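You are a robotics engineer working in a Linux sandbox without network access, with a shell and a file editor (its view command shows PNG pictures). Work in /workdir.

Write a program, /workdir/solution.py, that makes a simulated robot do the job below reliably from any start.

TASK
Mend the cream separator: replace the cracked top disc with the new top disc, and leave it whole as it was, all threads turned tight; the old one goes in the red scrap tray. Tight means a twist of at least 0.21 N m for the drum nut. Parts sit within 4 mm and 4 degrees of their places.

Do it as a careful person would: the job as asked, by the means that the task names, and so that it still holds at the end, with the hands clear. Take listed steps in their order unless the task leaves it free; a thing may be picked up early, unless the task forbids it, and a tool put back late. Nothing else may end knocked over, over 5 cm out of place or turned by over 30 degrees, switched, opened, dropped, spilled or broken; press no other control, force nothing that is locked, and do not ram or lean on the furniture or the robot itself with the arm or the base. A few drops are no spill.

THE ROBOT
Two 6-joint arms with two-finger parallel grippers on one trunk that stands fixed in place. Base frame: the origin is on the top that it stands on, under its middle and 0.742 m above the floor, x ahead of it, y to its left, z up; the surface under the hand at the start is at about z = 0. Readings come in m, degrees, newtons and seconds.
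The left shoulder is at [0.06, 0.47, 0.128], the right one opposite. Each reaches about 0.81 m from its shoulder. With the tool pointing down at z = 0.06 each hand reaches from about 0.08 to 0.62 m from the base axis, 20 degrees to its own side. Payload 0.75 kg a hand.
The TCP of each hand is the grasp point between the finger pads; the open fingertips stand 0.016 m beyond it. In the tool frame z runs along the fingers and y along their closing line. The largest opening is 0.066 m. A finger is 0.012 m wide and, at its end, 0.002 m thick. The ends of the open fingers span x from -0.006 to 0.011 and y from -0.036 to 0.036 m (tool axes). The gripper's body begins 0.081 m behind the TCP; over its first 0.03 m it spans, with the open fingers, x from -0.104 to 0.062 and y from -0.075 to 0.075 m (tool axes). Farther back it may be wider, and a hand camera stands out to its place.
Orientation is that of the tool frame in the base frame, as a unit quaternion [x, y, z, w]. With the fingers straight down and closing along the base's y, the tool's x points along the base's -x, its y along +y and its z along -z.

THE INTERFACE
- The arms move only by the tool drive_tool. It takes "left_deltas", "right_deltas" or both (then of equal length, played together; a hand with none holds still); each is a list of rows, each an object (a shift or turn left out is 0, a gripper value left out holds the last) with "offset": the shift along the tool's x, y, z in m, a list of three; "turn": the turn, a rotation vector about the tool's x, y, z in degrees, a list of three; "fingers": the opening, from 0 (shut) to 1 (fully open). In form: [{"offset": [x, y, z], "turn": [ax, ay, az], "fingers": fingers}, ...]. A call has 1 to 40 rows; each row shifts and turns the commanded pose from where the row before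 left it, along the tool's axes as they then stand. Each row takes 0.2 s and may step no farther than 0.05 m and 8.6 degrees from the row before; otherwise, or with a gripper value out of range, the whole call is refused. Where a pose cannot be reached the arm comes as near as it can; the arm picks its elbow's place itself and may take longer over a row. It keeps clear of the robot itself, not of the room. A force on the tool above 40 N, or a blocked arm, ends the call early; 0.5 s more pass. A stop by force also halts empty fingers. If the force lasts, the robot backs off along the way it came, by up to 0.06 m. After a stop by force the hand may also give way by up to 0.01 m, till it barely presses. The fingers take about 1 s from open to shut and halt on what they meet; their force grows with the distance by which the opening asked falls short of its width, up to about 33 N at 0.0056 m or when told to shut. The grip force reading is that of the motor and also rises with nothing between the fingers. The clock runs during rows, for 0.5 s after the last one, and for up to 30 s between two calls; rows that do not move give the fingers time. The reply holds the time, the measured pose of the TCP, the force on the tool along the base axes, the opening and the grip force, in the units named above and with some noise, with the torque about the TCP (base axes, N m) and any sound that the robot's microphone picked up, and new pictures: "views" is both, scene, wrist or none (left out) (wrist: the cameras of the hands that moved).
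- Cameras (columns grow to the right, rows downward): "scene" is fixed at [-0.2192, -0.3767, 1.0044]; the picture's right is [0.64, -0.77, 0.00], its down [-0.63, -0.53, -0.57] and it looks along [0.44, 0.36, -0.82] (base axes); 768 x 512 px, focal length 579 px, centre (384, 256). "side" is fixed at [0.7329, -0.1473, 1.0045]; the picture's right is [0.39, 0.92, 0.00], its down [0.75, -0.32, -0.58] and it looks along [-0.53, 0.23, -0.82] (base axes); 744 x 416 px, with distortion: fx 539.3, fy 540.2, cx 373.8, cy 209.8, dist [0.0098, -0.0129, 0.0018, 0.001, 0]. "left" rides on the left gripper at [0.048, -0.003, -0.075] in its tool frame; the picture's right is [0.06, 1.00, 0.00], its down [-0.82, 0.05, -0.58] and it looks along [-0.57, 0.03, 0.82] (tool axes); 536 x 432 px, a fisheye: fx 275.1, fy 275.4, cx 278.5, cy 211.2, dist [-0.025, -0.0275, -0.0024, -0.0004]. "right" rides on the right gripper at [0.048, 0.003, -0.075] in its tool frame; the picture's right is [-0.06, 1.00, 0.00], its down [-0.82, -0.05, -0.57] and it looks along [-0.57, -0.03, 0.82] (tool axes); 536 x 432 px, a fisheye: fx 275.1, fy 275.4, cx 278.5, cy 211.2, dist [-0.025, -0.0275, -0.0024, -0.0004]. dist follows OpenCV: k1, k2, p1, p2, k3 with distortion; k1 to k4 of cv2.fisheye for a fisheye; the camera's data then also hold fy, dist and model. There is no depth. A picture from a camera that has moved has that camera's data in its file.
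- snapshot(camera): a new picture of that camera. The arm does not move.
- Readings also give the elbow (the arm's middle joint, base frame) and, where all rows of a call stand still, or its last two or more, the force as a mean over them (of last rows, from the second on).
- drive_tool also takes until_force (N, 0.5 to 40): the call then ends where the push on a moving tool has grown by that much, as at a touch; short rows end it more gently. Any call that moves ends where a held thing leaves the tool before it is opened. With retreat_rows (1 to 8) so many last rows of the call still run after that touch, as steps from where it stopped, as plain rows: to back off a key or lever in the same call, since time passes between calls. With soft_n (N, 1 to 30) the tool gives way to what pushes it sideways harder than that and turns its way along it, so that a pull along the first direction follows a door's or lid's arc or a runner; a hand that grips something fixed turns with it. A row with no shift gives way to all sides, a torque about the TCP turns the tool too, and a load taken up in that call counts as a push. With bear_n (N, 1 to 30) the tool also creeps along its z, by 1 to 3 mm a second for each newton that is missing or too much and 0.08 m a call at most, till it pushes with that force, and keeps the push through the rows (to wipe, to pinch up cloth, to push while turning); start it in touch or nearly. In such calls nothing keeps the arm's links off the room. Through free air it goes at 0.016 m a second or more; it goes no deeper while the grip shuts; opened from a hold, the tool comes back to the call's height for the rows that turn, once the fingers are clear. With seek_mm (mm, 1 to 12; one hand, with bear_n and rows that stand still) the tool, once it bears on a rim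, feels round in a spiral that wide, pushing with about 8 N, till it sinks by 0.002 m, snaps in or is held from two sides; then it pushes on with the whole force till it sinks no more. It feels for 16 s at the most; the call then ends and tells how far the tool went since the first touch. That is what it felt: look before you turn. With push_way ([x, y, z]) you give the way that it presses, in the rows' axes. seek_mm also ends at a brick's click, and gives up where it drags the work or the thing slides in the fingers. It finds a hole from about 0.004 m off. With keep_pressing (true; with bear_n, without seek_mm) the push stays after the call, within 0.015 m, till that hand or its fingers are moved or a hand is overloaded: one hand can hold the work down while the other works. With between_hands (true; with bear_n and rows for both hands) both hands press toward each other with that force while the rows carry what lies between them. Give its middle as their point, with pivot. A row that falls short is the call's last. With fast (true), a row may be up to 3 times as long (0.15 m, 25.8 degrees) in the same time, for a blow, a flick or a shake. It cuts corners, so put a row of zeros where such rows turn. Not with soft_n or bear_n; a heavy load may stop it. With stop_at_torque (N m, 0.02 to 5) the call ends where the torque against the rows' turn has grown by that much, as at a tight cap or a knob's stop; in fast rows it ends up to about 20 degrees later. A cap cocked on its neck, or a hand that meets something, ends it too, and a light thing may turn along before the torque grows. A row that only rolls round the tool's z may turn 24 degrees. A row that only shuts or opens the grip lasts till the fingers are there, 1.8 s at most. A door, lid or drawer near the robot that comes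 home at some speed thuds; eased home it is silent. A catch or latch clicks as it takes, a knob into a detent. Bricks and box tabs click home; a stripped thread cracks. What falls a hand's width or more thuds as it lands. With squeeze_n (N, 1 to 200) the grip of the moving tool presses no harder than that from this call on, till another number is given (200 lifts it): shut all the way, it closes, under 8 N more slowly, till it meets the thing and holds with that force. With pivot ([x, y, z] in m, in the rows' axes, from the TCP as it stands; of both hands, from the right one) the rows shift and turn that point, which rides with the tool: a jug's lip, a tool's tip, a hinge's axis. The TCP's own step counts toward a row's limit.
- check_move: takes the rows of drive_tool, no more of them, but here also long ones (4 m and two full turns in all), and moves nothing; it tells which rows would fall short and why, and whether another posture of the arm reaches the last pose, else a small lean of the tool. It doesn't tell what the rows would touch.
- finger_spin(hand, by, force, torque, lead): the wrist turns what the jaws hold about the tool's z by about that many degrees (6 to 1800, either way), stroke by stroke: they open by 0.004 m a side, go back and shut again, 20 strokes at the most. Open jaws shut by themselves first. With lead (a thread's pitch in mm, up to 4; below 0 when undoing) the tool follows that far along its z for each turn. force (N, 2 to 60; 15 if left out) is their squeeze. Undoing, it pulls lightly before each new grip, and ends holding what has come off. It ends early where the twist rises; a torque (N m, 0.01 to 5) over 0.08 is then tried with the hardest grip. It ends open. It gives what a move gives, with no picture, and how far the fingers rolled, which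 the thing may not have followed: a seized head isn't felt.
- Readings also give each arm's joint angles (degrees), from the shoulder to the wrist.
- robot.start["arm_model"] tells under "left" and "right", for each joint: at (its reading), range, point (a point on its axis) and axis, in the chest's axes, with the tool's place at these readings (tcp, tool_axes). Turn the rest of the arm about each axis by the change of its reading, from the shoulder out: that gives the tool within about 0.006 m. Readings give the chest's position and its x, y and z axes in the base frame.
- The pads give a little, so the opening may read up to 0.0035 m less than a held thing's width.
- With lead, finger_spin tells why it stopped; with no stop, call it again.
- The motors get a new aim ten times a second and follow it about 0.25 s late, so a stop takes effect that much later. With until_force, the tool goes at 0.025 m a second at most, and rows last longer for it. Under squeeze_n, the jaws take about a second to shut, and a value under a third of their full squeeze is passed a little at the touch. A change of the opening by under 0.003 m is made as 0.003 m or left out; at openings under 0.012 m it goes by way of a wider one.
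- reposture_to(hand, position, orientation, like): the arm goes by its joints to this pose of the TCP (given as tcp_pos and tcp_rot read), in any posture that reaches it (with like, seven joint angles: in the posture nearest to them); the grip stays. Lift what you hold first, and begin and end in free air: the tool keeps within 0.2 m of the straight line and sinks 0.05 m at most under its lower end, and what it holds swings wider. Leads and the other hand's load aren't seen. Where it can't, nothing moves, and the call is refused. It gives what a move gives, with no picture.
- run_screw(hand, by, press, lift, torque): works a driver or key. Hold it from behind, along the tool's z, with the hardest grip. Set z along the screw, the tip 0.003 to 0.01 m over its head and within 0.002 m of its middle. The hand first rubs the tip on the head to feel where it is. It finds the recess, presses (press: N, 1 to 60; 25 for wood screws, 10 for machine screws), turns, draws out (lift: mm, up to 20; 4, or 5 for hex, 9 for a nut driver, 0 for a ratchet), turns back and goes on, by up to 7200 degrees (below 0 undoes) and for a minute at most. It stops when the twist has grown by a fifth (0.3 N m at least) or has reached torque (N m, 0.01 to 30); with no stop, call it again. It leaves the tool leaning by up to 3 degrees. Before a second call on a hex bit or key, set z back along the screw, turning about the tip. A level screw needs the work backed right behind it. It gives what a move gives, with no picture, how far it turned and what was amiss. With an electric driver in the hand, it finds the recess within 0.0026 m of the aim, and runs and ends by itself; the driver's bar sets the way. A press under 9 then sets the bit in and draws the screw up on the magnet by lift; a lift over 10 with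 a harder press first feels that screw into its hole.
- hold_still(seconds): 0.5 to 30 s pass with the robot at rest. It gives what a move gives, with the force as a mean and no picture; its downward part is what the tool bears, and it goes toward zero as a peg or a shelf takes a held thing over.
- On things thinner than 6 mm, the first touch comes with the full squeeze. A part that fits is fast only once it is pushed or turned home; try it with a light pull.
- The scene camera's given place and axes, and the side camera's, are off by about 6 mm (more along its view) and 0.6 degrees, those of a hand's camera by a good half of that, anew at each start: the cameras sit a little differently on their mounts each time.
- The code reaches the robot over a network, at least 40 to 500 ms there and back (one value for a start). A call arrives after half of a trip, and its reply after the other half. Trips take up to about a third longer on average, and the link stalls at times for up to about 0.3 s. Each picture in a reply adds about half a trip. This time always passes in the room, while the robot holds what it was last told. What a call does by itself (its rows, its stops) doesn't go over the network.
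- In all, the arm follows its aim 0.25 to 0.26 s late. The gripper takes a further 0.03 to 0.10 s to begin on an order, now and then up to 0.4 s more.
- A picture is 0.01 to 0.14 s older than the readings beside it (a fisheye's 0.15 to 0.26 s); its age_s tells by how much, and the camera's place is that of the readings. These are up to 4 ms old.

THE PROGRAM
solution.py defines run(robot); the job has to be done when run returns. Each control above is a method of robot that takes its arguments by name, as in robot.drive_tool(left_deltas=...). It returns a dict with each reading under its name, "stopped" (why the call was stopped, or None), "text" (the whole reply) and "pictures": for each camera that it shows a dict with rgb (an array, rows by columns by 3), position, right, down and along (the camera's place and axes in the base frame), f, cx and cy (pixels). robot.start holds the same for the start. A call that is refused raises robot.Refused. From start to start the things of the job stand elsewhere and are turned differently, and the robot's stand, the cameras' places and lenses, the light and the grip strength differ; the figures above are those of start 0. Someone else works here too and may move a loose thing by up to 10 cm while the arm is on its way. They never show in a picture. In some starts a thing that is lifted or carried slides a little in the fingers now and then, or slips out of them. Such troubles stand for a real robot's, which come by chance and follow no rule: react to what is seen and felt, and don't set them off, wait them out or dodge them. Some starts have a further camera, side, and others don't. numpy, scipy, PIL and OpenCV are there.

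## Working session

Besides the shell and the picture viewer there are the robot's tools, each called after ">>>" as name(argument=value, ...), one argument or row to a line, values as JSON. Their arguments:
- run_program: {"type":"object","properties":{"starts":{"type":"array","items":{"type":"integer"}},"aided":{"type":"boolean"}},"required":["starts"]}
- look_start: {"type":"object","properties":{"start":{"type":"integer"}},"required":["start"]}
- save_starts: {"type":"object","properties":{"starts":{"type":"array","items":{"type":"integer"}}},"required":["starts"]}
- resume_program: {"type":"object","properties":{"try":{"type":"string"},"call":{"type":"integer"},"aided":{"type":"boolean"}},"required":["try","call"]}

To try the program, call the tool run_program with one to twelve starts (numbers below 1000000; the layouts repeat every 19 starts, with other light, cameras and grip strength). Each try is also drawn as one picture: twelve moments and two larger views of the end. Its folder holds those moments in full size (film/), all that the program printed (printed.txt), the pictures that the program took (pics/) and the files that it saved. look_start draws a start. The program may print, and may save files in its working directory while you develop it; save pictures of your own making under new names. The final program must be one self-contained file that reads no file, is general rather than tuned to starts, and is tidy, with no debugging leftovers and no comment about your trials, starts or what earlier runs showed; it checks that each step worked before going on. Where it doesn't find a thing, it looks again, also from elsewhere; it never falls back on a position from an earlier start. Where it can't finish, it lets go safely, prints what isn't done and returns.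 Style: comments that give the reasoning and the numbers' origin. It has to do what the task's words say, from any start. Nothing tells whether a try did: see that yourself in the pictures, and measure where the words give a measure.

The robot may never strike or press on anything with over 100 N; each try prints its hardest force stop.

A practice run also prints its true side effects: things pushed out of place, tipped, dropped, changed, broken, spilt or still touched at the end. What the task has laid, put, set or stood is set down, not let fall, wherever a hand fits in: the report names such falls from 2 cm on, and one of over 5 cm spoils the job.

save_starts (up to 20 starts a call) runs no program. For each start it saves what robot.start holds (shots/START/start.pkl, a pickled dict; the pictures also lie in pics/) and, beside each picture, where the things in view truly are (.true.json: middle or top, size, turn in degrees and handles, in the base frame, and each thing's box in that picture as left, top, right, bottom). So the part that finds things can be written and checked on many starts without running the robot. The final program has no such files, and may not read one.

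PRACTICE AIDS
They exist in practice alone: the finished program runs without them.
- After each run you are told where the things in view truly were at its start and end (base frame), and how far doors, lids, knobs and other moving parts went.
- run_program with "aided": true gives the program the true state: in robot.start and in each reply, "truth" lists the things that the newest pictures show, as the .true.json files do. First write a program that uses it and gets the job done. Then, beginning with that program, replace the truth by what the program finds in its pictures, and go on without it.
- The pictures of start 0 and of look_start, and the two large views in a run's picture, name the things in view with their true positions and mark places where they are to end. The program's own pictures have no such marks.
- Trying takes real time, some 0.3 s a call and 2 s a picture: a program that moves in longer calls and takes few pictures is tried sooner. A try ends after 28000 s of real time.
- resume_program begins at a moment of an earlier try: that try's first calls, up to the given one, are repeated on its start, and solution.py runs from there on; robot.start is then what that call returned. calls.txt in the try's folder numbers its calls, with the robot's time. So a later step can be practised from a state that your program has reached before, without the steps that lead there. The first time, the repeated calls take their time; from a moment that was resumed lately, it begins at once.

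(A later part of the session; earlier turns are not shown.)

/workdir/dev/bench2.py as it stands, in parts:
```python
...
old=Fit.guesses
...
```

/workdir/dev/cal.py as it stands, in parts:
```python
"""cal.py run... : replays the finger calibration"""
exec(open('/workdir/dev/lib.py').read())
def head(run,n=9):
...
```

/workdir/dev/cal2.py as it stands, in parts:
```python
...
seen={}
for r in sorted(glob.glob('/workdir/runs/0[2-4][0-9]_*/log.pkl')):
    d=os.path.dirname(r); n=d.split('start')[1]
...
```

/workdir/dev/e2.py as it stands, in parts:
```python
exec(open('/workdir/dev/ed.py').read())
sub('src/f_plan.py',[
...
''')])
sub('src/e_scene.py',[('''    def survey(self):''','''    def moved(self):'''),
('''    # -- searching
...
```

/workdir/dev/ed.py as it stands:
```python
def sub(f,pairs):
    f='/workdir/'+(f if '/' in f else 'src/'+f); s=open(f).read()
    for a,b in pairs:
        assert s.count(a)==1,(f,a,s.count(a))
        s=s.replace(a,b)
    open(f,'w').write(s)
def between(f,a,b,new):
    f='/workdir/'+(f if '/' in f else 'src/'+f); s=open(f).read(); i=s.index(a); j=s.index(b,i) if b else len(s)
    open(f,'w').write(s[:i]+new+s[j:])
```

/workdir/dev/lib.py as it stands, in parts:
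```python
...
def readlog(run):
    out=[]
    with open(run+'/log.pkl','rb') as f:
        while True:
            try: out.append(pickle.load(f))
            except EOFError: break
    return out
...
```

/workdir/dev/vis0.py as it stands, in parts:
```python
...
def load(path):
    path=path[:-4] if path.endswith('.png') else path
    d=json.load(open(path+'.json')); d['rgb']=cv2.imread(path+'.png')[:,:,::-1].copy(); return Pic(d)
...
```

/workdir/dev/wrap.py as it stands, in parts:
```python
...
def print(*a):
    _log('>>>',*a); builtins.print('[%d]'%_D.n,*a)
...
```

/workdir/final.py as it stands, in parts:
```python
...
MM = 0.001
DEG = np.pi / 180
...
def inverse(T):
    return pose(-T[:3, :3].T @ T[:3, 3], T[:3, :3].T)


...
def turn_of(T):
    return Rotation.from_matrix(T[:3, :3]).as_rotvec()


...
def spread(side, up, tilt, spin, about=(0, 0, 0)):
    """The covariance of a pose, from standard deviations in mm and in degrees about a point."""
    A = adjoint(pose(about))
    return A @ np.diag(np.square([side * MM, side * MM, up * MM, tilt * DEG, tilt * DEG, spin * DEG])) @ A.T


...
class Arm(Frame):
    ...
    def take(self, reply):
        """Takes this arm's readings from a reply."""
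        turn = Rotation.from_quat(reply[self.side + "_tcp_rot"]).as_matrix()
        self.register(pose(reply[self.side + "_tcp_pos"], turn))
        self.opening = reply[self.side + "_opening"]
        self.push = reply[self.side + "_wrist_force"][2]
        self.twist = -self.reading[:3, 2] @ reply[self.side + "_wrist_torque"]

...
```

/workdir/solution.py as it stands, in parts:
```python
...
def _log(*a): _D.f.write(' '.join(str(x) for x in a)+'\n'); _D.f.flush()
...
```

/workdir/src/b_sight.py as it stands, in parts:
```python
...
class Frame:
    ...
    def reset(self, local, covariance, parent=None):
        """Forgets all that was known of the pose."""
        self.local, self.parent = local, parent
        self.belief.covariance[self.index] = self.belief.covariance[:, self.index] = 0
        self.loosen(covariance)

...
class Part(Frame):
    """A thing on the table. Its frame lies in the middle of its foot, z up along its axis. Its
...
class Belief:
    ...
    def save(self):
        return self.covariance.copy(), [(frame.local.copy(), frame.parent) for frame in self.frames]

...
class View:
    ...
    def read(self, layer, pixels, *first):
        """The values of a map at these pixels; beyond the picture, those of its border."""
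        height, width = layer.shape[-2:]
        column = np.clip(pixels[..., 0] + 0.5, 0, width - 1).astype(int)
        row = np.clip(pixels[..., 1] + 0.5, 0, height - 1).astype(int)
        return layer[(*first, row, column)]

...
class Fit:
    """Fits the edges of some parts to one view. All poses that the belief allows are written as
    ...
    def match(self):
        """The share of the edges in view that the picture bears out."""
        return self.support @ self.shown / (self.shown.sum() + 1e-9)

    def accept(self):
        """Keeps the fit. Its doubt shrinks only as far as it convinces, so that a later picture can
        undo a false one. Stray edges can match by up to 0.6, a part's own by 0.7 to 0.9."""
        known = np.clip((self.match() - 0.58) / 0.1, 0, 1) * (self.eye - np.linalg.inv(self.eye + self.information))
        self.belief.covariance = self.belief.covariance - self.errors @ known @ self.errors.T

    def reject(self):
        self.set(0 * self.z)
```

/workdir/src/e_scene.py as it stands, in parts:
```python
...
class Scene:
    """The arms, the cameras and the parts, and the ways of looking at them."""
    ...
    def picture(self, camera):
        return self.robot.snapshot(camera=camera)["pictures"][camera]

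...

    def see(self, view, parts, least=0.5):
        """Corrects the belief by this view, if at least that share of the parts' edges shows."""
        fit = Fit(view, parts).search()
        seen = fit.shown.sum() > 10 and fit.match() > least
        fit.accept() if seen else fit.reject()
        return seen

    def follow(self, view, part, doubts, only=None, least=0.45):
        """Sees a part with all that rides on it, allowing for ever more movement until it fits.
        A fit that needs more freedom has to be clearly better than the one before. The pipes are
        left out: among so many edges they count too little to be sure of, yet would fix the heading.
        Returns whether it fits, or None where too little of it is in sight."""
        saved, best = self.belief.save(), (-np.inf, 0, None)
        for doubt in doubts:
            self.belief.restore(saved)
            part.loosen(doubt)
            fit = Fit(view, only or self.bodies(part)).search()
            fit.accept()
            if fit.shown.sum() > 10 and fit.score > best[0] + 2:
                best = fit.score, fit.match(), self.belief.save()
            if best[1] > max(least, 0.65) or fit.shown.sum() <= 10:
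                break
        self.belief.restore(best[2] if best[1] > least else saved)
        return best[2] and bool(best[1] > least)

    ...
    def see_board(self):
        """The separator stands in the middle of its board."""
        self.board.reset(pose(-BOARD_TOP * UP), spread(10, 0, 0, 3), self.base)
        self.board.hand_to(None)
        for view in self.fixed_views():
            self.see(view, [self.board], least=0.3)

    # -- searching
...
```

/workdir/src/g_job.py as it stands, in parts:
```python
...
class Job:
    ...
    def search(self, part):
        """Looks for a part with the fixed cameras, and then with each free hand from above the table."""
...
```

```bash
cd /workdir; export OMP_NUM_THREADS=1 OPENBLAS_NUM_THREADS=1; grep -n "see\b" dev/wrap.py; python - <<'EOF'
exec(open('/workdir/dev/ed.py').read())
between('src/e_scene.py','    def see(self, view, parts, least=0.5):','    def follow(','')
sub('src/e_scene.py',[('''            self.see(view, [self.board], least=0.3)
''','''            fit = Fit(view, [self.board]).search()
            fit.accept() if fit.shown.sum() > 10 and fit.match() > 0.3 else fit.reject()
''')])
EOF
cat > dev/cal4.py <<'EOF'
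"""cal4.py half : replays the finger calibration of all logged starts"""
exec(open('/workdir/dev/lib.py').read())
def head(run,n=9):
    out=[]
    with open(run+'/log.pkl','rb') as f:
        while len(out)<n: out.append(pickle.load(f))
    return out
def calibrate(run):
    L=head(run)
    class R:
        start=L[0][2]; n=0; Refused=KeyError
        def snapshot(s,camera): s.n+=1; assert L[s.n][0]=='snapshot'; return L[s.n][2]
        def drive_tool(s,**k): s.n+=1; assert L[s.n][0]=='drive'; return L[s.n][2]
    sc=Scene(R()); res=[]; looks=[]; ofv=sc.finger_view
    def fv(arm): looks.append(ofv(arm)); return looks[-1]
    sc.finger_view=fv
    for arm in sc.arms.values():
        t=time.process_time(); sc.calibrate(arm); t=time.process_time()-t
        d=inverse(arm.mount)@arm.camera.local; ms=[]
        for view,edges in looks[-2:]:
            saved=sc.belief.save(); f=Part(sc.belief,'f',edges); f.reset(np.eye(4),spread(.15,.15,0,0),arm)
            fit=Fit(view,[f]).search(); ms.append(fit.match()); fit.reject(); sc.belief.parts.remove(f)
        res.append('%s %.2f %.2f %s %s t%.1f'%(arm.side[0],*ms,(d[:3,3]/MM).round(1),(turn_of(d)/DEG).round(1),t))
        arm.take(sc.robot.drive_tool())
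    return res
seen={}
for r in sorted(glob.glob('/workdir/runs/0[2-4][0-9]_*/log.pkl')):
    d=os.path.dirname(r); n=d.split('start')[1]
    if os.path.basename(d)>='025' and os.path.getsize(r)>5e6: seen[n]=d
for d in sorted(seen.values())[int(sys.argv[1])::2]:
    try: print(os.path.basename(d),' | '.join(calibrate(d)),flush=True)
    except Exception as e: print(os.path.basename(d),'ERR',repr(e)[:90],flush=True)
EOF
(python dev/cal4.py 0 > /tmp/d0.txt & python dev/cal4.py 1 > /tmp/d1.txt; wait); grep -h "710007\|ERR" /tmp/d?.txt; head -3 /tmp/d0.txt
cat > /tmp/ds.py <<'EOF'
import re,numpy as np
np.set_printoptions(precision=2,suppress=True)
new={};old={}
for l in open('/tmp/d0.txt').readlines()+open('/tmp/d1.txt').readlines():
    if 'ERR' in l: continue
    for k,p in enumerate(l.split(' ',1)[1].split('|')): new[l.split()[0],k]=[float(x) for x in re.findall(r'-?\d+\.\d*',p)]
for l in open('/tmp/c0.txt').readlines()+open('/tmp/c1.txt').readlines():
    if 'ERR' in l: continue
    p=l.split('|')
    for k in (0,1): old[l.split()[0],k]=[float(x) for x in re.findall(r'-?\d+\.\d*',p[2*k+1])]
N=np.array(list(new.values())); print(len(N),'match',np.percentile(N[:,:2].min(1),[0,1,5,50]),'t',N[:,-1].mean(),N[:,-1].max())
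D=sorted([(np.abs(np.array(new[k][2:8])-old[k][2:8]).max(),k,new[k],old[k]) for k in new if k in old],reverse=True)
for d in D[:6]: print(d)
EOF
python /tmp/ds.py
```

```text
74:    if r or any(not x.startswith('-inf') for x in _D.last or []): _log('      see','hand' if view.fisheye else 'fixed',r,' '.join(_D.last or []),'PIPE' if pipe else '',_state(part), ('rel %s %s'%((part.local[:3,3]/MM).round(1),(turn_of(part.local)/DEG).round(1)) if part.parent is not None and not isinstance(part.parent,Arm) else ''), 'seat %.1f'%(heading_of(self.seats[part.name].pose())/DEG) if pipe else '')
042_start710007 l 0.98 0.96 [ 0.1 -0.2  3.4] [-0.2  0.3  0. ] t0.5 | r 0.98 0.96 [ -2.7   2.9 -16.8] [0.1 0.  0.3] t0.6
025_start200003 l 0.98 0.98 [ 1.  -1.2 -0. ] [ 0.   0.2 -0.3] t0.6 | r 0.96 0.96 [-2.   3.   1.5] [-0.  -0.3  0.1] t0.7
025_start200005 l 0.97 0.96 [-5.8 -1.4 -8.9] [-0.1  0.1  0.3] t0.7 | r 0.98 0.96 [ 2.5 -0.8 -5.5] [-0.1 -0.1  0. ] t0.6
025_start200007 l 0.98 0.97 [ 1.2 -0.4 -4.1] [0.  0.  0.1] t0.5 | r 0.93 0.95 [-0.8  0.1 -5.5] [-0.1 -0.3 -0.5] t0.8
160 match [0.9  0.91 0.92 0.96] t 0.635 1.1
(np.float64(19.900000000000002), ('042_start710007', 1), [0.98, 0.96, -2.7, 2.9, -16.8, 0.1, 0.0, 0.3, 0.6], [0.71, 5.3, -3.1, -2.6, 3.1, 0.2, 0.2, 0.2])
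(np.float64(0.10000000000000053), ('028_start400015', 0), [0.93, 0.96, 0.6, 0.1, -6.4, -0.1, -0.0, 0.1, 0.5], [0.95, 0.4, 0.6, 0.1, -6.3, -0.1, -0.0, 0.1])
(np.float64(0.10000000000000009), ('042_start630001', 1), [0.97, 0.98, 1.4, 0.7, 0.9, -0.1, -0.1, -0.1, 0.7], [0.98, 0.3, 1.4, 0.8, 0.9, -0.1, -0.1, -0.1])
(np.float64(0.10000000000000009), ('040_start400009', 1), [0.98, 0.98, 2.8, 0.8, -10.4, 0.1, -0.1, -0.1, 0.6], [0.97, 0.5, 2.8, 0.7, -10.3, 0.0, -0.1, -0.1])
(np.float64(0.10000000000000009), ('033_start600016', 1), [0.97, 0.93, 4.3, 3.4, -3.3, 0.1, 0.1, 0.0, 0.8], [0.92, 0.7, 4.3, 3.3, -3.3, 0.1, 0.1, 0.0])
(np.float64(0.10000000000000009), ('031_start500012', 0), [0.98, 0.98, 0.6, 2.3, 9.0, -0.5, 0.1, -0.0, 0.7], [0.97, 0.7, 0.6, 2.4, 9.0, -0.5, 0.1, -0.0])
```

```bash
cd /workdir; ./build.sh final; awk 'length>120' src/*.py; python -m pyflakes solution.py 2>&1 | head; sed -n 1,60p src/a_geometry.py; sed -n 110,330p src/d_arm.py
```

```text
1867 final.py
python3.13: No module named pyflakes
"""Mends the cream separator.

Bowl, spouts, nut and hood are set aside on the board, the cracked disc goes into the tray, the
new one onto the spindle, and all goes back in reverse order, with the nut turned tight by feel.

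The parts have a mm or two of play, while the readings and the cameras are off by several mm and
degrees. So every part has a model, whose edges are fitted to the pictures. One Kalman filter
holds the errors of parts, arms and cameras, and each close approach is steered by the hand's
camera, which sees the fingers, the held part and its seat together.

Lengths are in m and angles in radians, unless a comment says mm or degrees.
"""
from collections import Counter, namedtuple
from contextlib import suppress
from functools import partial
from types import SimpleNamespace

import cv2
import numpy as np
from scipy.linalg import block_diag
from scipy.spatial.transform import Rotation

MM = 0.001
DEG = np.pi / 180
UP = np.array([0.0, 0.0, 1.0])


class Mishap(Exception):
    """A step didn't work out, but may do so at another attempt."""


# ------------------------------------------------------------------ rigid motions

def pose(at=(0, 0, 0), turn=(0, 0, 0)):
    """A 4 x 4 pose from a place and a rotation (a vector or a matrix)."""
    T = np.eye(4)
    T[:3, :3] = turn if np.ndim(turn) == 2 else Rotation.from_rotvec(np.array(turn, float)).as_matrix()
    T[:3, 3] = at
    return T


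def inverse(T):
    return pose(-T[:3, :3].T @ T[:3, 3], T[:3, :3].T)


def carry(T, points):
    """Points given in the frame T, in the axes of T's parent."""
    return np.asarray(points) @ T[:3, :3].T + T[:3, 3]


def turn_of(T):
    return Rotation.from_matrix(T[:3, :3]).as_rotvec()


def angle_between(A, B):
    return np.linalg.norm(turn_of(inverse(A) @ B))


def unit(v):
    return v / (np.linalg.norm(v, axis=-1, keepdims=True) + 1e-12)
            self.belief.covariance[:, wander] *= keep
            self.belief.covariance[wander, wander] += (1 - keep ** 2) * self.WANDER
        self.reading = reading

    # -- motion

    def take(self, reply):
        """Takes this arm's readings from a reply."""
        turn = Rotation.from_quat(reply[self.side + "_tcp_rot"]).as_matrix()
        self.register(pose(reply[self.side + "_tcp_pos"], turn))
        self.opening = reply[self.side + "_opening"]
        self.push = reply[self.side + "_wrist_force"][2]
        self.twist = -self.reading[:3, 2] @ reply[self.side + "_wrist_torque"]

    def at_home(self):
        return np.linalg.norm(self.pose()[:3, 3] - self.home[:3, 3]) < 0.04

    def has_lost(self):
        """Whether the fingers have shut much farther than the held part would let them."""
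        width = HANDLING[self.held.name].width * MM if self.held else 0
        return self.held and self.opening < max(width - 6 * MM, 0.45 * width)

    def drive(self, rows, **stops):
        """Plays the rows. Returns whether all of them ran."""
        for first in range(0, len(rows), 40):
            try:
                reply = self.robot.drive_tool(**{self.side + "_deltas": rows[first:first + 40]}, views="none", **stops)
            except self.robot.Refused as refusal:
                raise Mishap(f"a move was refused ({refusal})") from None
            self.take(reply)
            if self.has_lost():
                raise Mishap(f"the {self.held.name} has slipped out of the fingers")
            if reply["stopped"]:
                return False
        return True

    def line(self, start, end, count):
        """Poses along the straight line, rolling the way that the wrist's stops allow."""
        t = np.linspace(0, 1, count + 1)[:, None]
        return self.poses(start[:3, 3] * (1 - t) + end[:3, 3] * t, unit(start[:3, 2] * (1 - t) + end[:3, 2] * t),
                          self.roll(start) * (1 - t[:, 0]) + self.roll(end) * t[:, 0])

    def move(self, *targets, step=0.03, **stops):
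        """Moves the true tool through these poses. The rows are laid from the reading on, so the
        joints' friction makes the hand fall short by some millimetres, but never overshoot."""
        rows, start = [], self.reading
        for target in targets:
            end = target
            for _ in range(3):
                end = end @ inverse(self.truth(end)) @ target
            rough = self.line(start, end, 12)
            swing = 12 * max(map(angle_between, rough, rough[1:]))
            length = np.linalg.norm(end[:3, 3] - start[:3, 3])
            path = self.line(start, end, int(max(length / step, swing / (7 * DEG))) + 1)    # a row may turn 8.6 degrees
            for a, b in zip(path, path[1:]):
                change = inverse(a) @ b
                rows.append({"offset": change[:3, 3].tolist(), "turn": (turn_of(change) / DEG).tolist()})
            start = end
        return self.drive(rows + [{}], **stops)

    def near(self, target, within, height, point):
        """Whether a point of the tool is that near its place, sideways and in height, and the tool is turned right."""
        miss = carry(target, point) - carry(self.pose(), point)
        return (np.linalg.norm(miss[:2]) < within and abs(miss[2]) < height
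                and angle_between(self.pose(), target) < 1.5 * DEG)

    def settle(self, target, within, height, point=TIP):
        """Corrects until the tool is near the target. Shoulder and elbow break loose in jumps of
        up to 8 mm, mostly in height, so they go down gently and leave the last bit sideways to the wrist."""
        for _ in range(8):
            if self.near(target, within, height, point):
                return
            now = self.pose()
            miss = carry(target, point) - carry(now, point)
            wrist = carry(now, -self.hand * UP)
            lever = carry(now, point) - wrist
            swung = pose(wrist, np.cross(lever, miss * [1, 1, 0]) / (lever @ lever)) @ pose(-wrist) @ now
            if self.near(target, 4 * MM, height, point) and angle_between(swung, target) < 1.3 * DEG:
                self.move(swung)
            elif miss[2] < -height:
                self.move(raised(target, height / 2), step=2 * MM, until_force=10)
            else:
                self.move(raised(target, -miss[2] * (abs(miss[2]) < height)), step=0.02)

    def lower(self, target, way=UP):
        """Goes gently down to a pose, from that way. Returns the height that is left where something bears
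        the hand. A long way ends up to 12 mm too low, so it is aimed short. Friction reads as up to 7 N,
        so a touch takes 10; but where friction holds the hand still, that reads below 4 N.
        Pushing on would twist a part in the fingers, unless it is all but seated."""
        left, touches, stuck = (self.pose() - target)[:3, 3] @ way, 0, False
        for _ in range(10):
            if left < 1.5 * MM or touches > (left < 6 * MM):
                break
            aim = raised(self.pose(), -left, way) if stuck else target      # steering on would wind up a side push
            ran = self.move(raised(aim, min(left / 2, 8 * MM) * (left > 10 * MM), way), step=2 * MM, until_force=10)
            before, left = left, (self.pose() - target)[:3, 3] @ way
            stuck = before - left < 0.3 * MM
            touches += not ran or self.push > (4 if stuck else 12)
        return left

    def seek(self):
        """Feels round for the hole under a light push, and follows it down. Returns how far the hand has sunk."""
        before = self.reading[2, 3]
        self.drive([{}, {}], bear_n=6, seek_mm=3, push_way=(-self.reading[2, :3]).tolist())
        return before - self.reading[2, 3]

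    def spin(self, angle, lead=0.0, step=20 * DEG, **stops):
        """Rolls the tool about its own axis, going ahead by 'lead' for each full turn."""
        count = int(abs(angle) / step) + 1
        row = {"turn": [0, 0, angle / count / DEG], "offset": [0, 0, lead * angle / count / (2 * np.pi)]}
        self.drive([row] * count, **stops)

    def fingers(self, opening):
        """Opens the fingers that wide, or shuts them with the full grip for 0."""
        self.wide = opening or self.wide
        self.drive([{"fingers": opening / FULL_OPENING}, {}])

    def balls(self, opening):
        """Balls (x, y, z, radius) in the tool frame that cover the fingers, the gripper's body and its camera."""
        half = opening / 2 / MM
        fingers = [(x, sign * (half + y), z, r) for sign in (1, -1)
                   for x, y, z, r in ((3, 1, 11, 6), (2, 6, -5, 12), (0, 11, -25, 20), (0, 15, -48, 28))]
        body = [(x, y, -106, 27) for x in (-80, -25, 40) for y in (-52, 0, 52)]
        return np.array(fingers + body + [(60, 0, -90, 32), (0, 0, -160, 60), (0, 0, -210, 55)]) * MM

    def bulk(self):
        """Balls in the room that cover the whole arm with a margin, for blanking it out of pictures."""
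        T, balls = self.pose(), self.balls(self.opening)
        wrist, elbow = self.posture(T[:3, 3], T[:3, 2])[:2]
        links = np.vstack([np.linspace(self.shoulder, elbow, 7), np.linspace(elbow, wrist, 7)])
        return np.r_[np.c_[carry(T, balls[:, :3]), balls[:, 3] + 20 * MM], np.c_[links, [0.06] * 7 + [0.08] * 7]]
```

```bash
cd /workdir; cat src/g_job.py
```

```text
# ------------------------------------------------------------------ the job

# The parts in the order in which they go to their places.
ORDER = ("old disc", "new disc", "hood", "nut", "blue spout", "yellow spout", "bowl")
PITCH = 1.75 * MM               # of the nut's right-hand thread
STROKE = 300 * DEG              # of the wrist, within its stops
# Twists in N m. The reading holds 0.04 of the wrist's friction and 0.03 of noise, so 0.31 is enough for the
# 0.21 asked for. A hard grip slides round the nut at 0.42 or more, so there is mostly room for a reserve.
SNUG, ENOUGH, TIGHT = 0.25, 0.31, 0.38


def holding(part, onto, goal, height=0.0):
    """The tool pose that puts the held part that high above a goal in the given frame."""
    return onto.pose() @ raised(goal, height) @ inverse(part.local)


class Job:
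    def __init__(self, robot):
        self.scene = Scene(robot)
        self.planner = Planner(self.scene)
        self.parts, self.base, self.nut = self.scene.parts, self.scene.base, self.scene.parts["nut"]
        self.homes = {**self.scene.seats, "old disc": self.scene.tray}
        self.settings = Counter()       # how often each part has been set down where it is to end
        self.tightened = False

    # -- getting about

    def travel(self, arm, target):
        """Goes up to where everything is cleared, and over to above a tool pose."""
        ceiling = self.planner.ceiling(arm)

        def above(T):
            lowest = carry(T, TIP)[2]
            if arm.held:        # a tilted part's rim hangs low, and by half as much again while it is righted
                held = T @ arm.held.local
                lowest = held[2, 3] - 1.5 * RADIUS[arm.held.name] * np.sin(tilt_of(held))
            return raised(T, max(ceiling - lowest, 0))

        start = above(arm.pose())
        if start[2, 3] > arm.pose()[2, 3] + 5 * MM:
            arm.settle(raised(start, 4 * MM), within=8 * MM, height=8 * MM)
        if not arm.move(above(target)):
            raise Mishap(f"the {arm.side} hand was stopped on its way")

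    def go_home(self, arm):
        """Takes the hand up in front of its shoulder, out of the other's way and out of the pictures."""
        if not arm.at_home():
            self.travel(arm, arm.home)

    def look(self, arm, aim=None):
        """Sees what the hand holds, and the thing that it aims at."""
        scene, view = self.scene, self.scene.hand_view(arm)
        if arm.held:
            grip = carry(inverse(arm.held.local), PAD)
            if not (scene.follow(view, arm.held, [spread(0.3, 0.3, 0.7, 0.4, grip), spread(3, 3, 6, 4, grip)])
                    or scene.follow(view, arm.held, [spread(5, 5, 15, 10, grip)], least=0.6)):
                raise Mishap(f"the {arm.held.name} doesn't show in the hand")
        if aim is scene.board:
            for part in scene.loose():
                scene.follow(view, part, [spread(0.3, 0, 0, 0)])
        elif aim:
            self.sight(arm, view, aim)
        scene.see_pipes(view)
        return view

    def sight(self, arm, view, aim):
        """Sees the aim together with what it rests on. The separator is too heavy to have gone far,
        so where that doesn't fit, it is the arm or a part on top that is misjudged."""
        whole = aim
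        while whole.parent:
            whole = whole.parent
        doubts = [spread(side, 0, 0, side / 2 * (whole is not self.base)) for side in (0.3, 6, 15)]
        if self.scene.follow(view, whole, doubts) is not False:
            return
        if whole is self.base:
            arm.loosen(arm.prior)
            if aim in self.parts.values() and aim is not whole:
                aim.loosen(spread(3, 3, 4, 0))
        elif whole.fell_at is None or not self.scene.locate(whole, [view] + self.scene.fixed_views()):
            whole.forget()
        raise Mishap(f"the {whole.name} doesn't show where it was")

    def align(self, arm, aim, target, within, height):
        """Looks and corrects until the fingertips, or the foot of the held part, are that near their
        place. The target is a function, since every look changes where things are believed to be."""
        for _ in range(6):
            point = TIP if arm.held is None else arm.held.local[:3, 3]
            arm.settle(target(), within - 0.2 * MM, height - 0.2 * MM, point)
            self.look(arm, aim)
            if arm.near(target(), within, height, point):
                return
        if not arm.near(target(), 2 * within, 2 * height, point):
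            raise Mishap(f"the {arm.side} hand doesn't get to its place")

    # -- picking up and setting down

    def reach(self, arm, part, grip):
        """Brings the open fingers round the part from 12 mm over its top: along its axis, or straight
        down where it lies on its side. There the tips go some 25 mm below the top of its neck."""
        way, depth = UP, HEIGHT[part.name] - carry(grip, TIP)[2]
        if self.scene.toppled(part):
            way, depth = part.pose()[2, :3], 25 * MM
        over = raised(grip, depth + 12 * MM, way)
        arm.fingers(HANDLING[part.name].opening * MM)
        self.travel(arm, part.pose() @ over)
        self.look(arm, part)
        if arm.pose()[2, 3] > (part.pose() @ over)[2, 3] + 0.055:
            arm.move(raised(part.pose() @ over, 0.04))
            self.look(arm, part)
        self.align(arm, part, lambda: part.pose() @ over, 3 * MM, 5 * MM)
        if arm.lower(part.pose() @ raised(grip, 1 * MM, way), part.pose()[:3, :3] @ way) > 3 * MM:
            raise Mishap(f"the fingers are held up above the {part.name}")
        self.align(arm, part, lambda: part.pose() @ grip, 1.5 * MM, 2.5 * MM)

    def captive(self, part):
        """Whether a part is so far down round the spindle that it can't have got anywhere else."""
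        return part.rides_on(self.base) and not HANDLING[part.name].radius and part.local[2, 3] < THREAD - 1 * MM

    def shut(self, arm, part):
        """Grips the part. Empty fingers read less than 0.7 mm, which is half of the thinnest wall."""
        arm.fingers(0)
        width = arm.opening / MM
        if width < 0.7 or abs(width - HANDLING[part.name].width) > 3:
            if not self.captive(part):
                self.retrieve(arm, part)
            raise Mishap(f"the grip on the {part.name} reads {width:.1f} mm")

    def take_up(self, arm, part):
        """From now on the part rides in the hand."""
        part.hand_to(arm)
        part.loosen(spread(1, 1, 3, 2, carry(inverse(part.local), PAD)))
        arm.held = part

    def lift(self, arm, part, home):
        """Draws the part straight up: off the separator along its axis, with a look while there is little play."""
        if home.rides_on(self.base):
            seat = inverse(self.base.pose()) @ part.pose()
            for rise in (10 * MM, HANDLING[part.name].entry * MM + 5 * MM):
                arm.move(holding(part, self.base, seat, rise), step=8 * MM)
                self.scene.jostle()
                self.look(arm, self.base)
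        else:
            arm.move(raised(arm.pose(), 30 * MM), step=8 * MM)
            self.look(arm)

    def pick(self, arm, part, grip):
        self.reach(arm, part, grip)
        self.shut(arm, part)
        home = part.parent or self.scene.board
        self.take_up(arm, part)
        self.lift(arm, part, home)

    def bring(self, arm, part, onto, goal):
        """Carries the part to just above where it has little play, and lines it up there."""
        tool = partial(holding, part, onto, goal)
        self.travel(arm, tool())
        self.look(arm, onto)
        if onto.rides_on(self.base):
            entry = HANDLING[part.name].entry * MM
            self.align(arm, onto, partial(tool, arm.pose()[2, 3] - tool()[2, 3]), 1.5 * MM, 8 * MM)
            arm.lower(tool(entry + 2 * MM))
            self.align(arm, onto, partial(tool, entry + 3 * MM), 1 * MM, 5 * MM)
        else:
            if self.scene.moved():
                raise Mishap("things have been moved on the way")
            arm.move(tool(30 * MM))
            self.align(arm, onto, partial(tool, 15 * MM), 4 * MM, 5 * MM)

    def put(self, arm, part, onto, goal):
        """Sets the held part down. Where it catches on the separator it is lined up anew just above,
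        and then to one side after another, since the pictures may err by as much as its play."""
        self.bring(arm, part, onto, goal)
        seated, aim = onto.rides_on(self.base), goal
        wide = seated and HANDLING[part.name].radius
        for attempt, turn in enumerate(turns(45)[[0, 0, 4, 2, 6, 1, 5, 3, 7]]):
            left = arm.lower(holding(part, onto, aim))
            self.scene.jostle()
            if wide:            # caught at one side, it tips in the fingers and lets the hand come down all the same
                self.look(arm, onto)
                left = (inverse(onto.pose()) @ part.pose())[2, 3]
            elif seated and left > 2.5 * MM:        # caught on the spindle's tip or shoulder
                left -= arm.seek()
            if left < (2.5 if seated else 5) * MM:
                if wide:        # each has 2 or 3 mm of play, which must not add up
                    self.align(arm, onto, partial(holding, part, onto, goal), 1.2 * MM, 3 * MM)
                    arm.lower(holding(part, onto, goal))
                return self.let_go(arm, part, onto, goal)
            print(f"The {part.name} is held up {left / MM:.0f} mm above its place.")
            if not seated:
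                break
            aim = pose(turn[:3, 0] * 0.8 * MM * (attempt > 0)) @ goal
            self.align(arm, onto, partial(holding, part, onto, aim, left + 8 * MM), 0.8 * MM, 5 * MM)
        raise Mishap(f"the {part.name} doesn't go down")

    def let_go(self, arm, part, onto, goal):
        """Opens the fingers, draws them off and looks how the part has come to stand."""
        if tilt_of(goal) > 5 * DEG:
            return self.retrieve(arm, part)
        arm.held = None
        arm.fingers(arm.wide)
        part.hand_to(onto)
        part.reset(levelled(part.local, goal[2, 3]), spread(1.5, 0.3, 0.2, 1), onto)
        if onto is self.scene.board:
            part.hand_to(None)
        self.settings[part] += onto is self.homes[part.name]
        self.travel(arm, arm.pose())
        captive = self.captive(part)    # then it needn't show, and white on bright steel it hardly does
        if not (self.scene.follow(self.look(arm, part), part, [0, spread(3, 3, 4, 0)]) or captive):
            self.retrieve(arm, part)
            raise Mishap(f"the {part.name} doesn't show where it was set down")
        if self.in_place(part):         # its seat now holds it, whatever dim pictures may suggest later
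            part.reset(levelled(part.local, goal[2, 3]), spread(0.7, 0.2, 0.1, 0.7), onto)

    def fetch(self, part, onto):
        """Sees to it that a hand holds the part so that it can go onto that frame, and returns the plan
        for that. Where no grip serves both ends, the part is put down at another spot first."""
        if not isinstance(part.parent, Arm):
            plan = self.planner.plan(part, onto) or self.planner.plan(part, self.scene.board)
            if plan is None:
                self.make_room(part)
                raise Mishap(f"no hand could get at the {part.name}")
            self.pick(plan.arm, part, plan.grip)
        plan = self.planner.plan(part, onto, part.parent)
        if plan is None:
            self.park(part.parent)
            raise Mishap(f"the {part.name} needs another grip")
        return plan

    def make_room(self, part):
        """Puts aside the nearest of the separator's other parts that leaves no room for a finger.
        Where there is none, a loose part may have been misjudged, and has to be found anew."""
        def gap(other):
            return apart(other.pose(), part.pose()) - RADIUS[other.name] - RADIUS[part.name]

        others = [other for other in self.scene.loose() if other.name in HANDLING and other is not part]
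        for other in sorted(others, key=gap):
            if gap(other) < 40 * MM and self.planner.plan(other, self.scene.board):
                return self.transfer(other, self.scene.board)
        if part.parent is None:
            part.forget()

    def park(self, arm):
        plan = self.planner.plan(arm.held, self.scene.board, arm)
        if plan is None:
            raise Mishap(f"there is no room for the {arm.held.name}")
        self.put(arm, arm.held, self.scene.board, plan.goal)

    def transfer(self, part, onto):
        plan = self.fetch(part, onto)
        self.put(plan.arm, part, onto, plan.goal)

    # -- the nut

    def rolled(self, arm, place, roll):
        """The tool pose that holds the nut at that place with the wrist rolled to that angle."""
        return arm.poses(carry(place, (HANDLING["nut"].height * MM + PAD[2]) * UP), -place[:3, 2], roll)

    def grip_nut(self, arm, roll):
        """Takes the nut on its thread anew, with the wrist wound to that angle."""
        if np.linalg.norm(arm.pose()[:3, 3] - self.nut.pose()[:3, 3]) > 0.03:
            self.reach(arm, self.nut, inverse(self.nut.pose()) @ self.rolled(arm, self.nut.pose(), roll))
        else:
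            arm.fingers(HANDLING["nut"].opening * MM)
            arm.spin(roll - arm.roll(arm.reading))
            self.align(arm, self.nut, lambda: self.rolled(arm, self.nut.pose(), roll), 1.5 * MM, 2.5 * MM)
        self.shut(arm, self.nut)

    def stroke(self, arm, angle, step, **stops):
        """Turns the nut on its thread, clockwise for a positive angle."""
        before = arm.roll(arm.reading)
        arm.spin(angle, PITCH, step * DEG, **stops)
        self.nut.local = raised(self.nut.local, -PITCH * (arm.roll(arm.reading) - before) / (2 * np.pi))
        self.nut.loosen(spread(0, 1, 0, 0))
        self.scene.jostle()
        self.look(arm, self.nut)

    def nut_height(self):
        return (inverse(self.scene.seats["nut"].pose()) @ self.nut.pose())[2, 3]

    def on_thread(self):
        return self.nut.rides_on(self.base) and self.planner.threaded(self.nut.pose())

    def leave_on_thread(self, arm):
        """From now on the nut rides on the spindle, and no more in the hand."""
        arm.held = None
        self.nut.reset(pose(self.nut_height() * UP), spread(0.3, 1, 0.1, 0), self.scene.seats["nut"])

    def nut_arm(self):
        plan = self.planner.plan(self.nut, self.scene.board)
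        if plan is None:
            raise Mishap("no hand can turn the nut")
        return plan.arm

    def unscrew(self):
        """Ends with the nut in a hand. Its six turns take 8 or 9 strokes, the first slow while it breaks loose."""
        arm, self.tightened = self.nut_arm(), False
        for stroke in range(14):
            self.grip_nut(arm, STROKE / 2)
            self.stroke(arm, -STROKE, 20 if stroke else 8)
            if self.nut_height() > THREAD - 2 * MM and self.comes_off(arm):
                return self.travel(arm, arm.pose())
        raise Mishap("the nut doesn't come off")

    def comes_off(self, arm):
        """Pulls lightly and looks whether the nut has followed the hand."""
        low = arm.pose()
        self.take_up(arm, self.nut)
        self.nut.loosen(spread(0, 2, 0, 0))
        for _ in range(2):
            arm.move(raised(low, 9 * MM), step=3 * MM, until_force=10)
        self.look(arm, self.base)
        if self.nut_height() > THREAD + 3 * MM:
            return True
        arm.move(low, step=3 * MM)
        self.leave_on_thread(arm)
        return False

    def set_on_thread(self):
        """Sets the nut on the spindle, and doesn't let go of it until the thread has it. It has to sink
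        into the thread's lead first: on the flat tip beside that, 2 mm higher, it would wander off."""
        seat = self.scene.seats["nut"]
        arm = self.fetch(self.nut, seat).arm
        wound_back = self.rolled(arm, seat.pose(), -STROKE / 2)
        goal = pose(turn=heading_of(inverse(seat.pose()) @ wound_back @ self.nut.local) * UP)
        self.bring(arm, self.nut, seat, goal)
        arm.lower(holding(self.nut, seat, goal, THREAD - 1.5 * MM))     # a mm below where it comes to rest
        self.look(arm, seat)
        if self.nut_height() > THREAD + 0.6 * MM or apart(self.nut.pose(), seat.pose()) > 2 * MM:
            raise Mishap("the nut doesn't sit on the spindle")
        arm.spin(STROKE, PITCH, 12 * DEG, stop_at_torque=SNUG, bear_n=3)
        self.scene.jostle()
        self.look(arm, seat)
        if self.nut_height() > THREAD - 1 * MM and self.comes_off(arm):
            raise Mishap("the nut hasn't taken its thread")
        self.leave_on_thread(arm)
        return arm

    def tighten(self, arm):
        """Turns on in steps that add about 0.04 N m each, and returns the highest twist read at rest."""
        twist = 0
        for _ in range(16):
            if twist >= TIGHT or arm.roll(arm.reading) > ROLL_LIMIT:
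                break
            arm.drive([{"turn": [0, 0, 1.5]}, {}, {}, {}])
            twist = max(twist, arm.twist)
        return twist

    def screw_down(self):
        """Runs the nut down, slowly on its last two turns. A cocked nut jams too, so the twist only
        counts at its seat."""
        arm, twists = self.nut_arm() if self.on_thread() else self.set_on_thread(), []
        for stroke in range(14):
            self.grip_nut(arm, -STROKE / 2)
            self.stroke(arm, STROKE, 12 if self.nut_height() > 2.5 * MM else 3, stop_at_torque=SNUG)
            if self.nut_height() < 1.5 * MM:
                twists.append(self.tighten(arm))
                self.tightened = twists[-1] >= TIGHT or sum(twist >= ENOUGH for twist in twists) > 1
            if self.tightened:
                return
            if stroke >= 3 and self.nut_height() > THREAD - 3 * MM:
                self.unscrew()
                raise Mishap("the nut hasn't taken its thread")
        raise Mishap("the nut doesn't get tight")

    # -- keeping track

    def search(self, part):
        """Looks for a part with the fixed cameras, and then with each free hand from above the table."""
        scene = self.scene
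        if scene.locate(part, scene.fixed_views()):
            return
        for arm in scene.arms.values():
            for share in () if arm.held else (1, 0.6, 0.2):
                arm.move(arm.poses(arm.home[:3, 3] * [1.2, share, 1], -UP, 0))
                found = scene.locate(part, [scene.hand_view(arm)] + scene.fixed_views())
                arm.move(arm.home)
                if found:
                    return
        raise Mishap(f"the {part.name} isn't found")

    def retrieve(self, arm, part):
        """Gives up a part that the fingers have lost or missed, and looks from there where it has got to."""
        arm.held = None
        part.hand_to(None)
        part.fell_at = part.pose()
        arm.fingers(arm.wide)
        self.travel(arm, arm.pose())
        if not self.scene.locate(part, [self.scene.hand_view(arm)] + self.scene.fixed_views()):
            part.forget()

    def shed(self, arm):
        """Sets the held part down by feel, however it may hang in the fingers, and on a free spot if there is one."""
        plan = self.planner.plan(arm.held, self.scene.board, arm)
        if plan:
            self.travel(arm, holding(arm.held, self.scene.board, plan.goal))
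            arm.move(holding(arm.held, self.scene.board, plan.goal, 40 * MM))
        arm.lower(raised(arm.pose(), -carry(arm.pose(), TIP)[2]))
        self.retrieve(arm, arm.held)

    def take_stock(self, afresh):
        """Gets the hands clear, and empty for a fresh start, and finds out where everything is."""
        scene = self.scene
        for arm in scene.arms.values():
            if arm.has_lost():
                self.retrieve(arm, arm.held)
            elif arm.held and afresh:
                self.shed(arm)
            elif not arm.held and arm.opening < arm.wide - 3 * MM:
                arm.fingers(arm.wide)
            self.go_home(arm)
        if not self.base.found():
            self.search(self.base)
            scene.see_board()
        for part in scene.moved():
            print(f"The {part.name} has been moved.")
        for part in self.parts.values():
            if not part.found():
                self.search(part)

    def in_place(self, part):
        """Whether a part is where it is to end. The task allows 4 mm and 4 degrees, and the pictures
        err by most of a mm and by a degree. After each new setting a little more is let pass."""
        if part.parent is not self.homes[part.name]:
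            return False
        if part is self.nut:
            return self.tightened
        if part.parent is self.scene.tray:
            return self.settings[part] > 0
        turn = turn_of(part.local) if part in self.scene.spouts else np.cross(UP, part.local[:3, 2])
        slack = 0.3 * max(self.settings[part] - 1, 0)
        return np.linalg.norm(part.local[:3, 3]) / MM < 3.2 + slack and np.linalg.norm(turn) / DEG < 2.8 + slack

    def undone(self):
        """The first part that isn't in its place, and all that come after it."""
        parts = [self.parts[name] for name in ORDER]
        while parts and self.in_place(parts[0]):
            parts.pop(0)
        return parts

    # -- all of it

    def advance(self, part, *later):
        """Does the next step toward getting a part to its place. What has fallen over is stood up
        first, and what lies over the part comes off, from the top down."""
        fallen = [other for other in self.scene.loose() if not self.scene.stands(other)]
        over = [other for other in later if other.parent is not None] + fallen
        for arm in self.scene.arms.values():
            if arm.held not in (None, part) or arm.held and over:
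                return self.park(arm)
        if over:
            if over[-1] is self.nut and self.on_thread():
                self.unscrew()
            self.transfer(over[-1], self.scene.board)
        elif part is self.nut:
            self.screw_down()
        else:
            self.transfer(part, self.homes[part.name])

    def work(self):
        """The job takes twelve steps. Each is chosen from how things stand, which also mends what went wrong."""
        for arm in self.scene.arms.values():
            self.scene.calibrate(arm)
            arm.move(arm.home)
        failures = 0
        for _ in range(45):
            try:
                self.take_stock(afresh=failures >= 3)
                if not self.undone():
                    return
                self.advance(*self.undone())
                failures = 0
            except Mishap as mishap:
                print(f"Looking again, since {mishap}.")
                self.planner.failures += [arm.pose() for arm in self.scene.arms.values() if not arm.at_home()]
                failures += 1
                if failures >= 8:
                    raise Mishap("eight attempts in a row have failed") from mishap

    def leave(self):
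        """Sets down what is still held, and gets the hands clear."""
        for arm in self.scene.arms.values():
            with suppress(Mishap):
                if arm.held:
                    self.shed(arm)
            with suppress(Mishap):
                if arm.held:
                    arm.held.hand_to(None)
                arm.held = None
                arm.fingers(arm.wide)
                self.go_home(arm)


def run(robot):
    job = Job(robot)
    try:
        job.work()
    except Mishap as mishap:
        print(f"Giving up, since {mishap}.")
    job.leave()
    undone = [part.name for part in job.undone() if not job.in_place(part)]
    print(f"Not done, as these aren't in place: {', '.join(undone)}." if undone else "The separator is mended.")
```

```bash
cd /workdir; cp -r src src_043; cp solution.py solution_043.py; grep -c "_DROP\|_log(" solution.py; python -c "import solution; print(solution.run)"; rm -rf __pycache__
```

```text
0
<function run at 0x7f965c3049a0>
```

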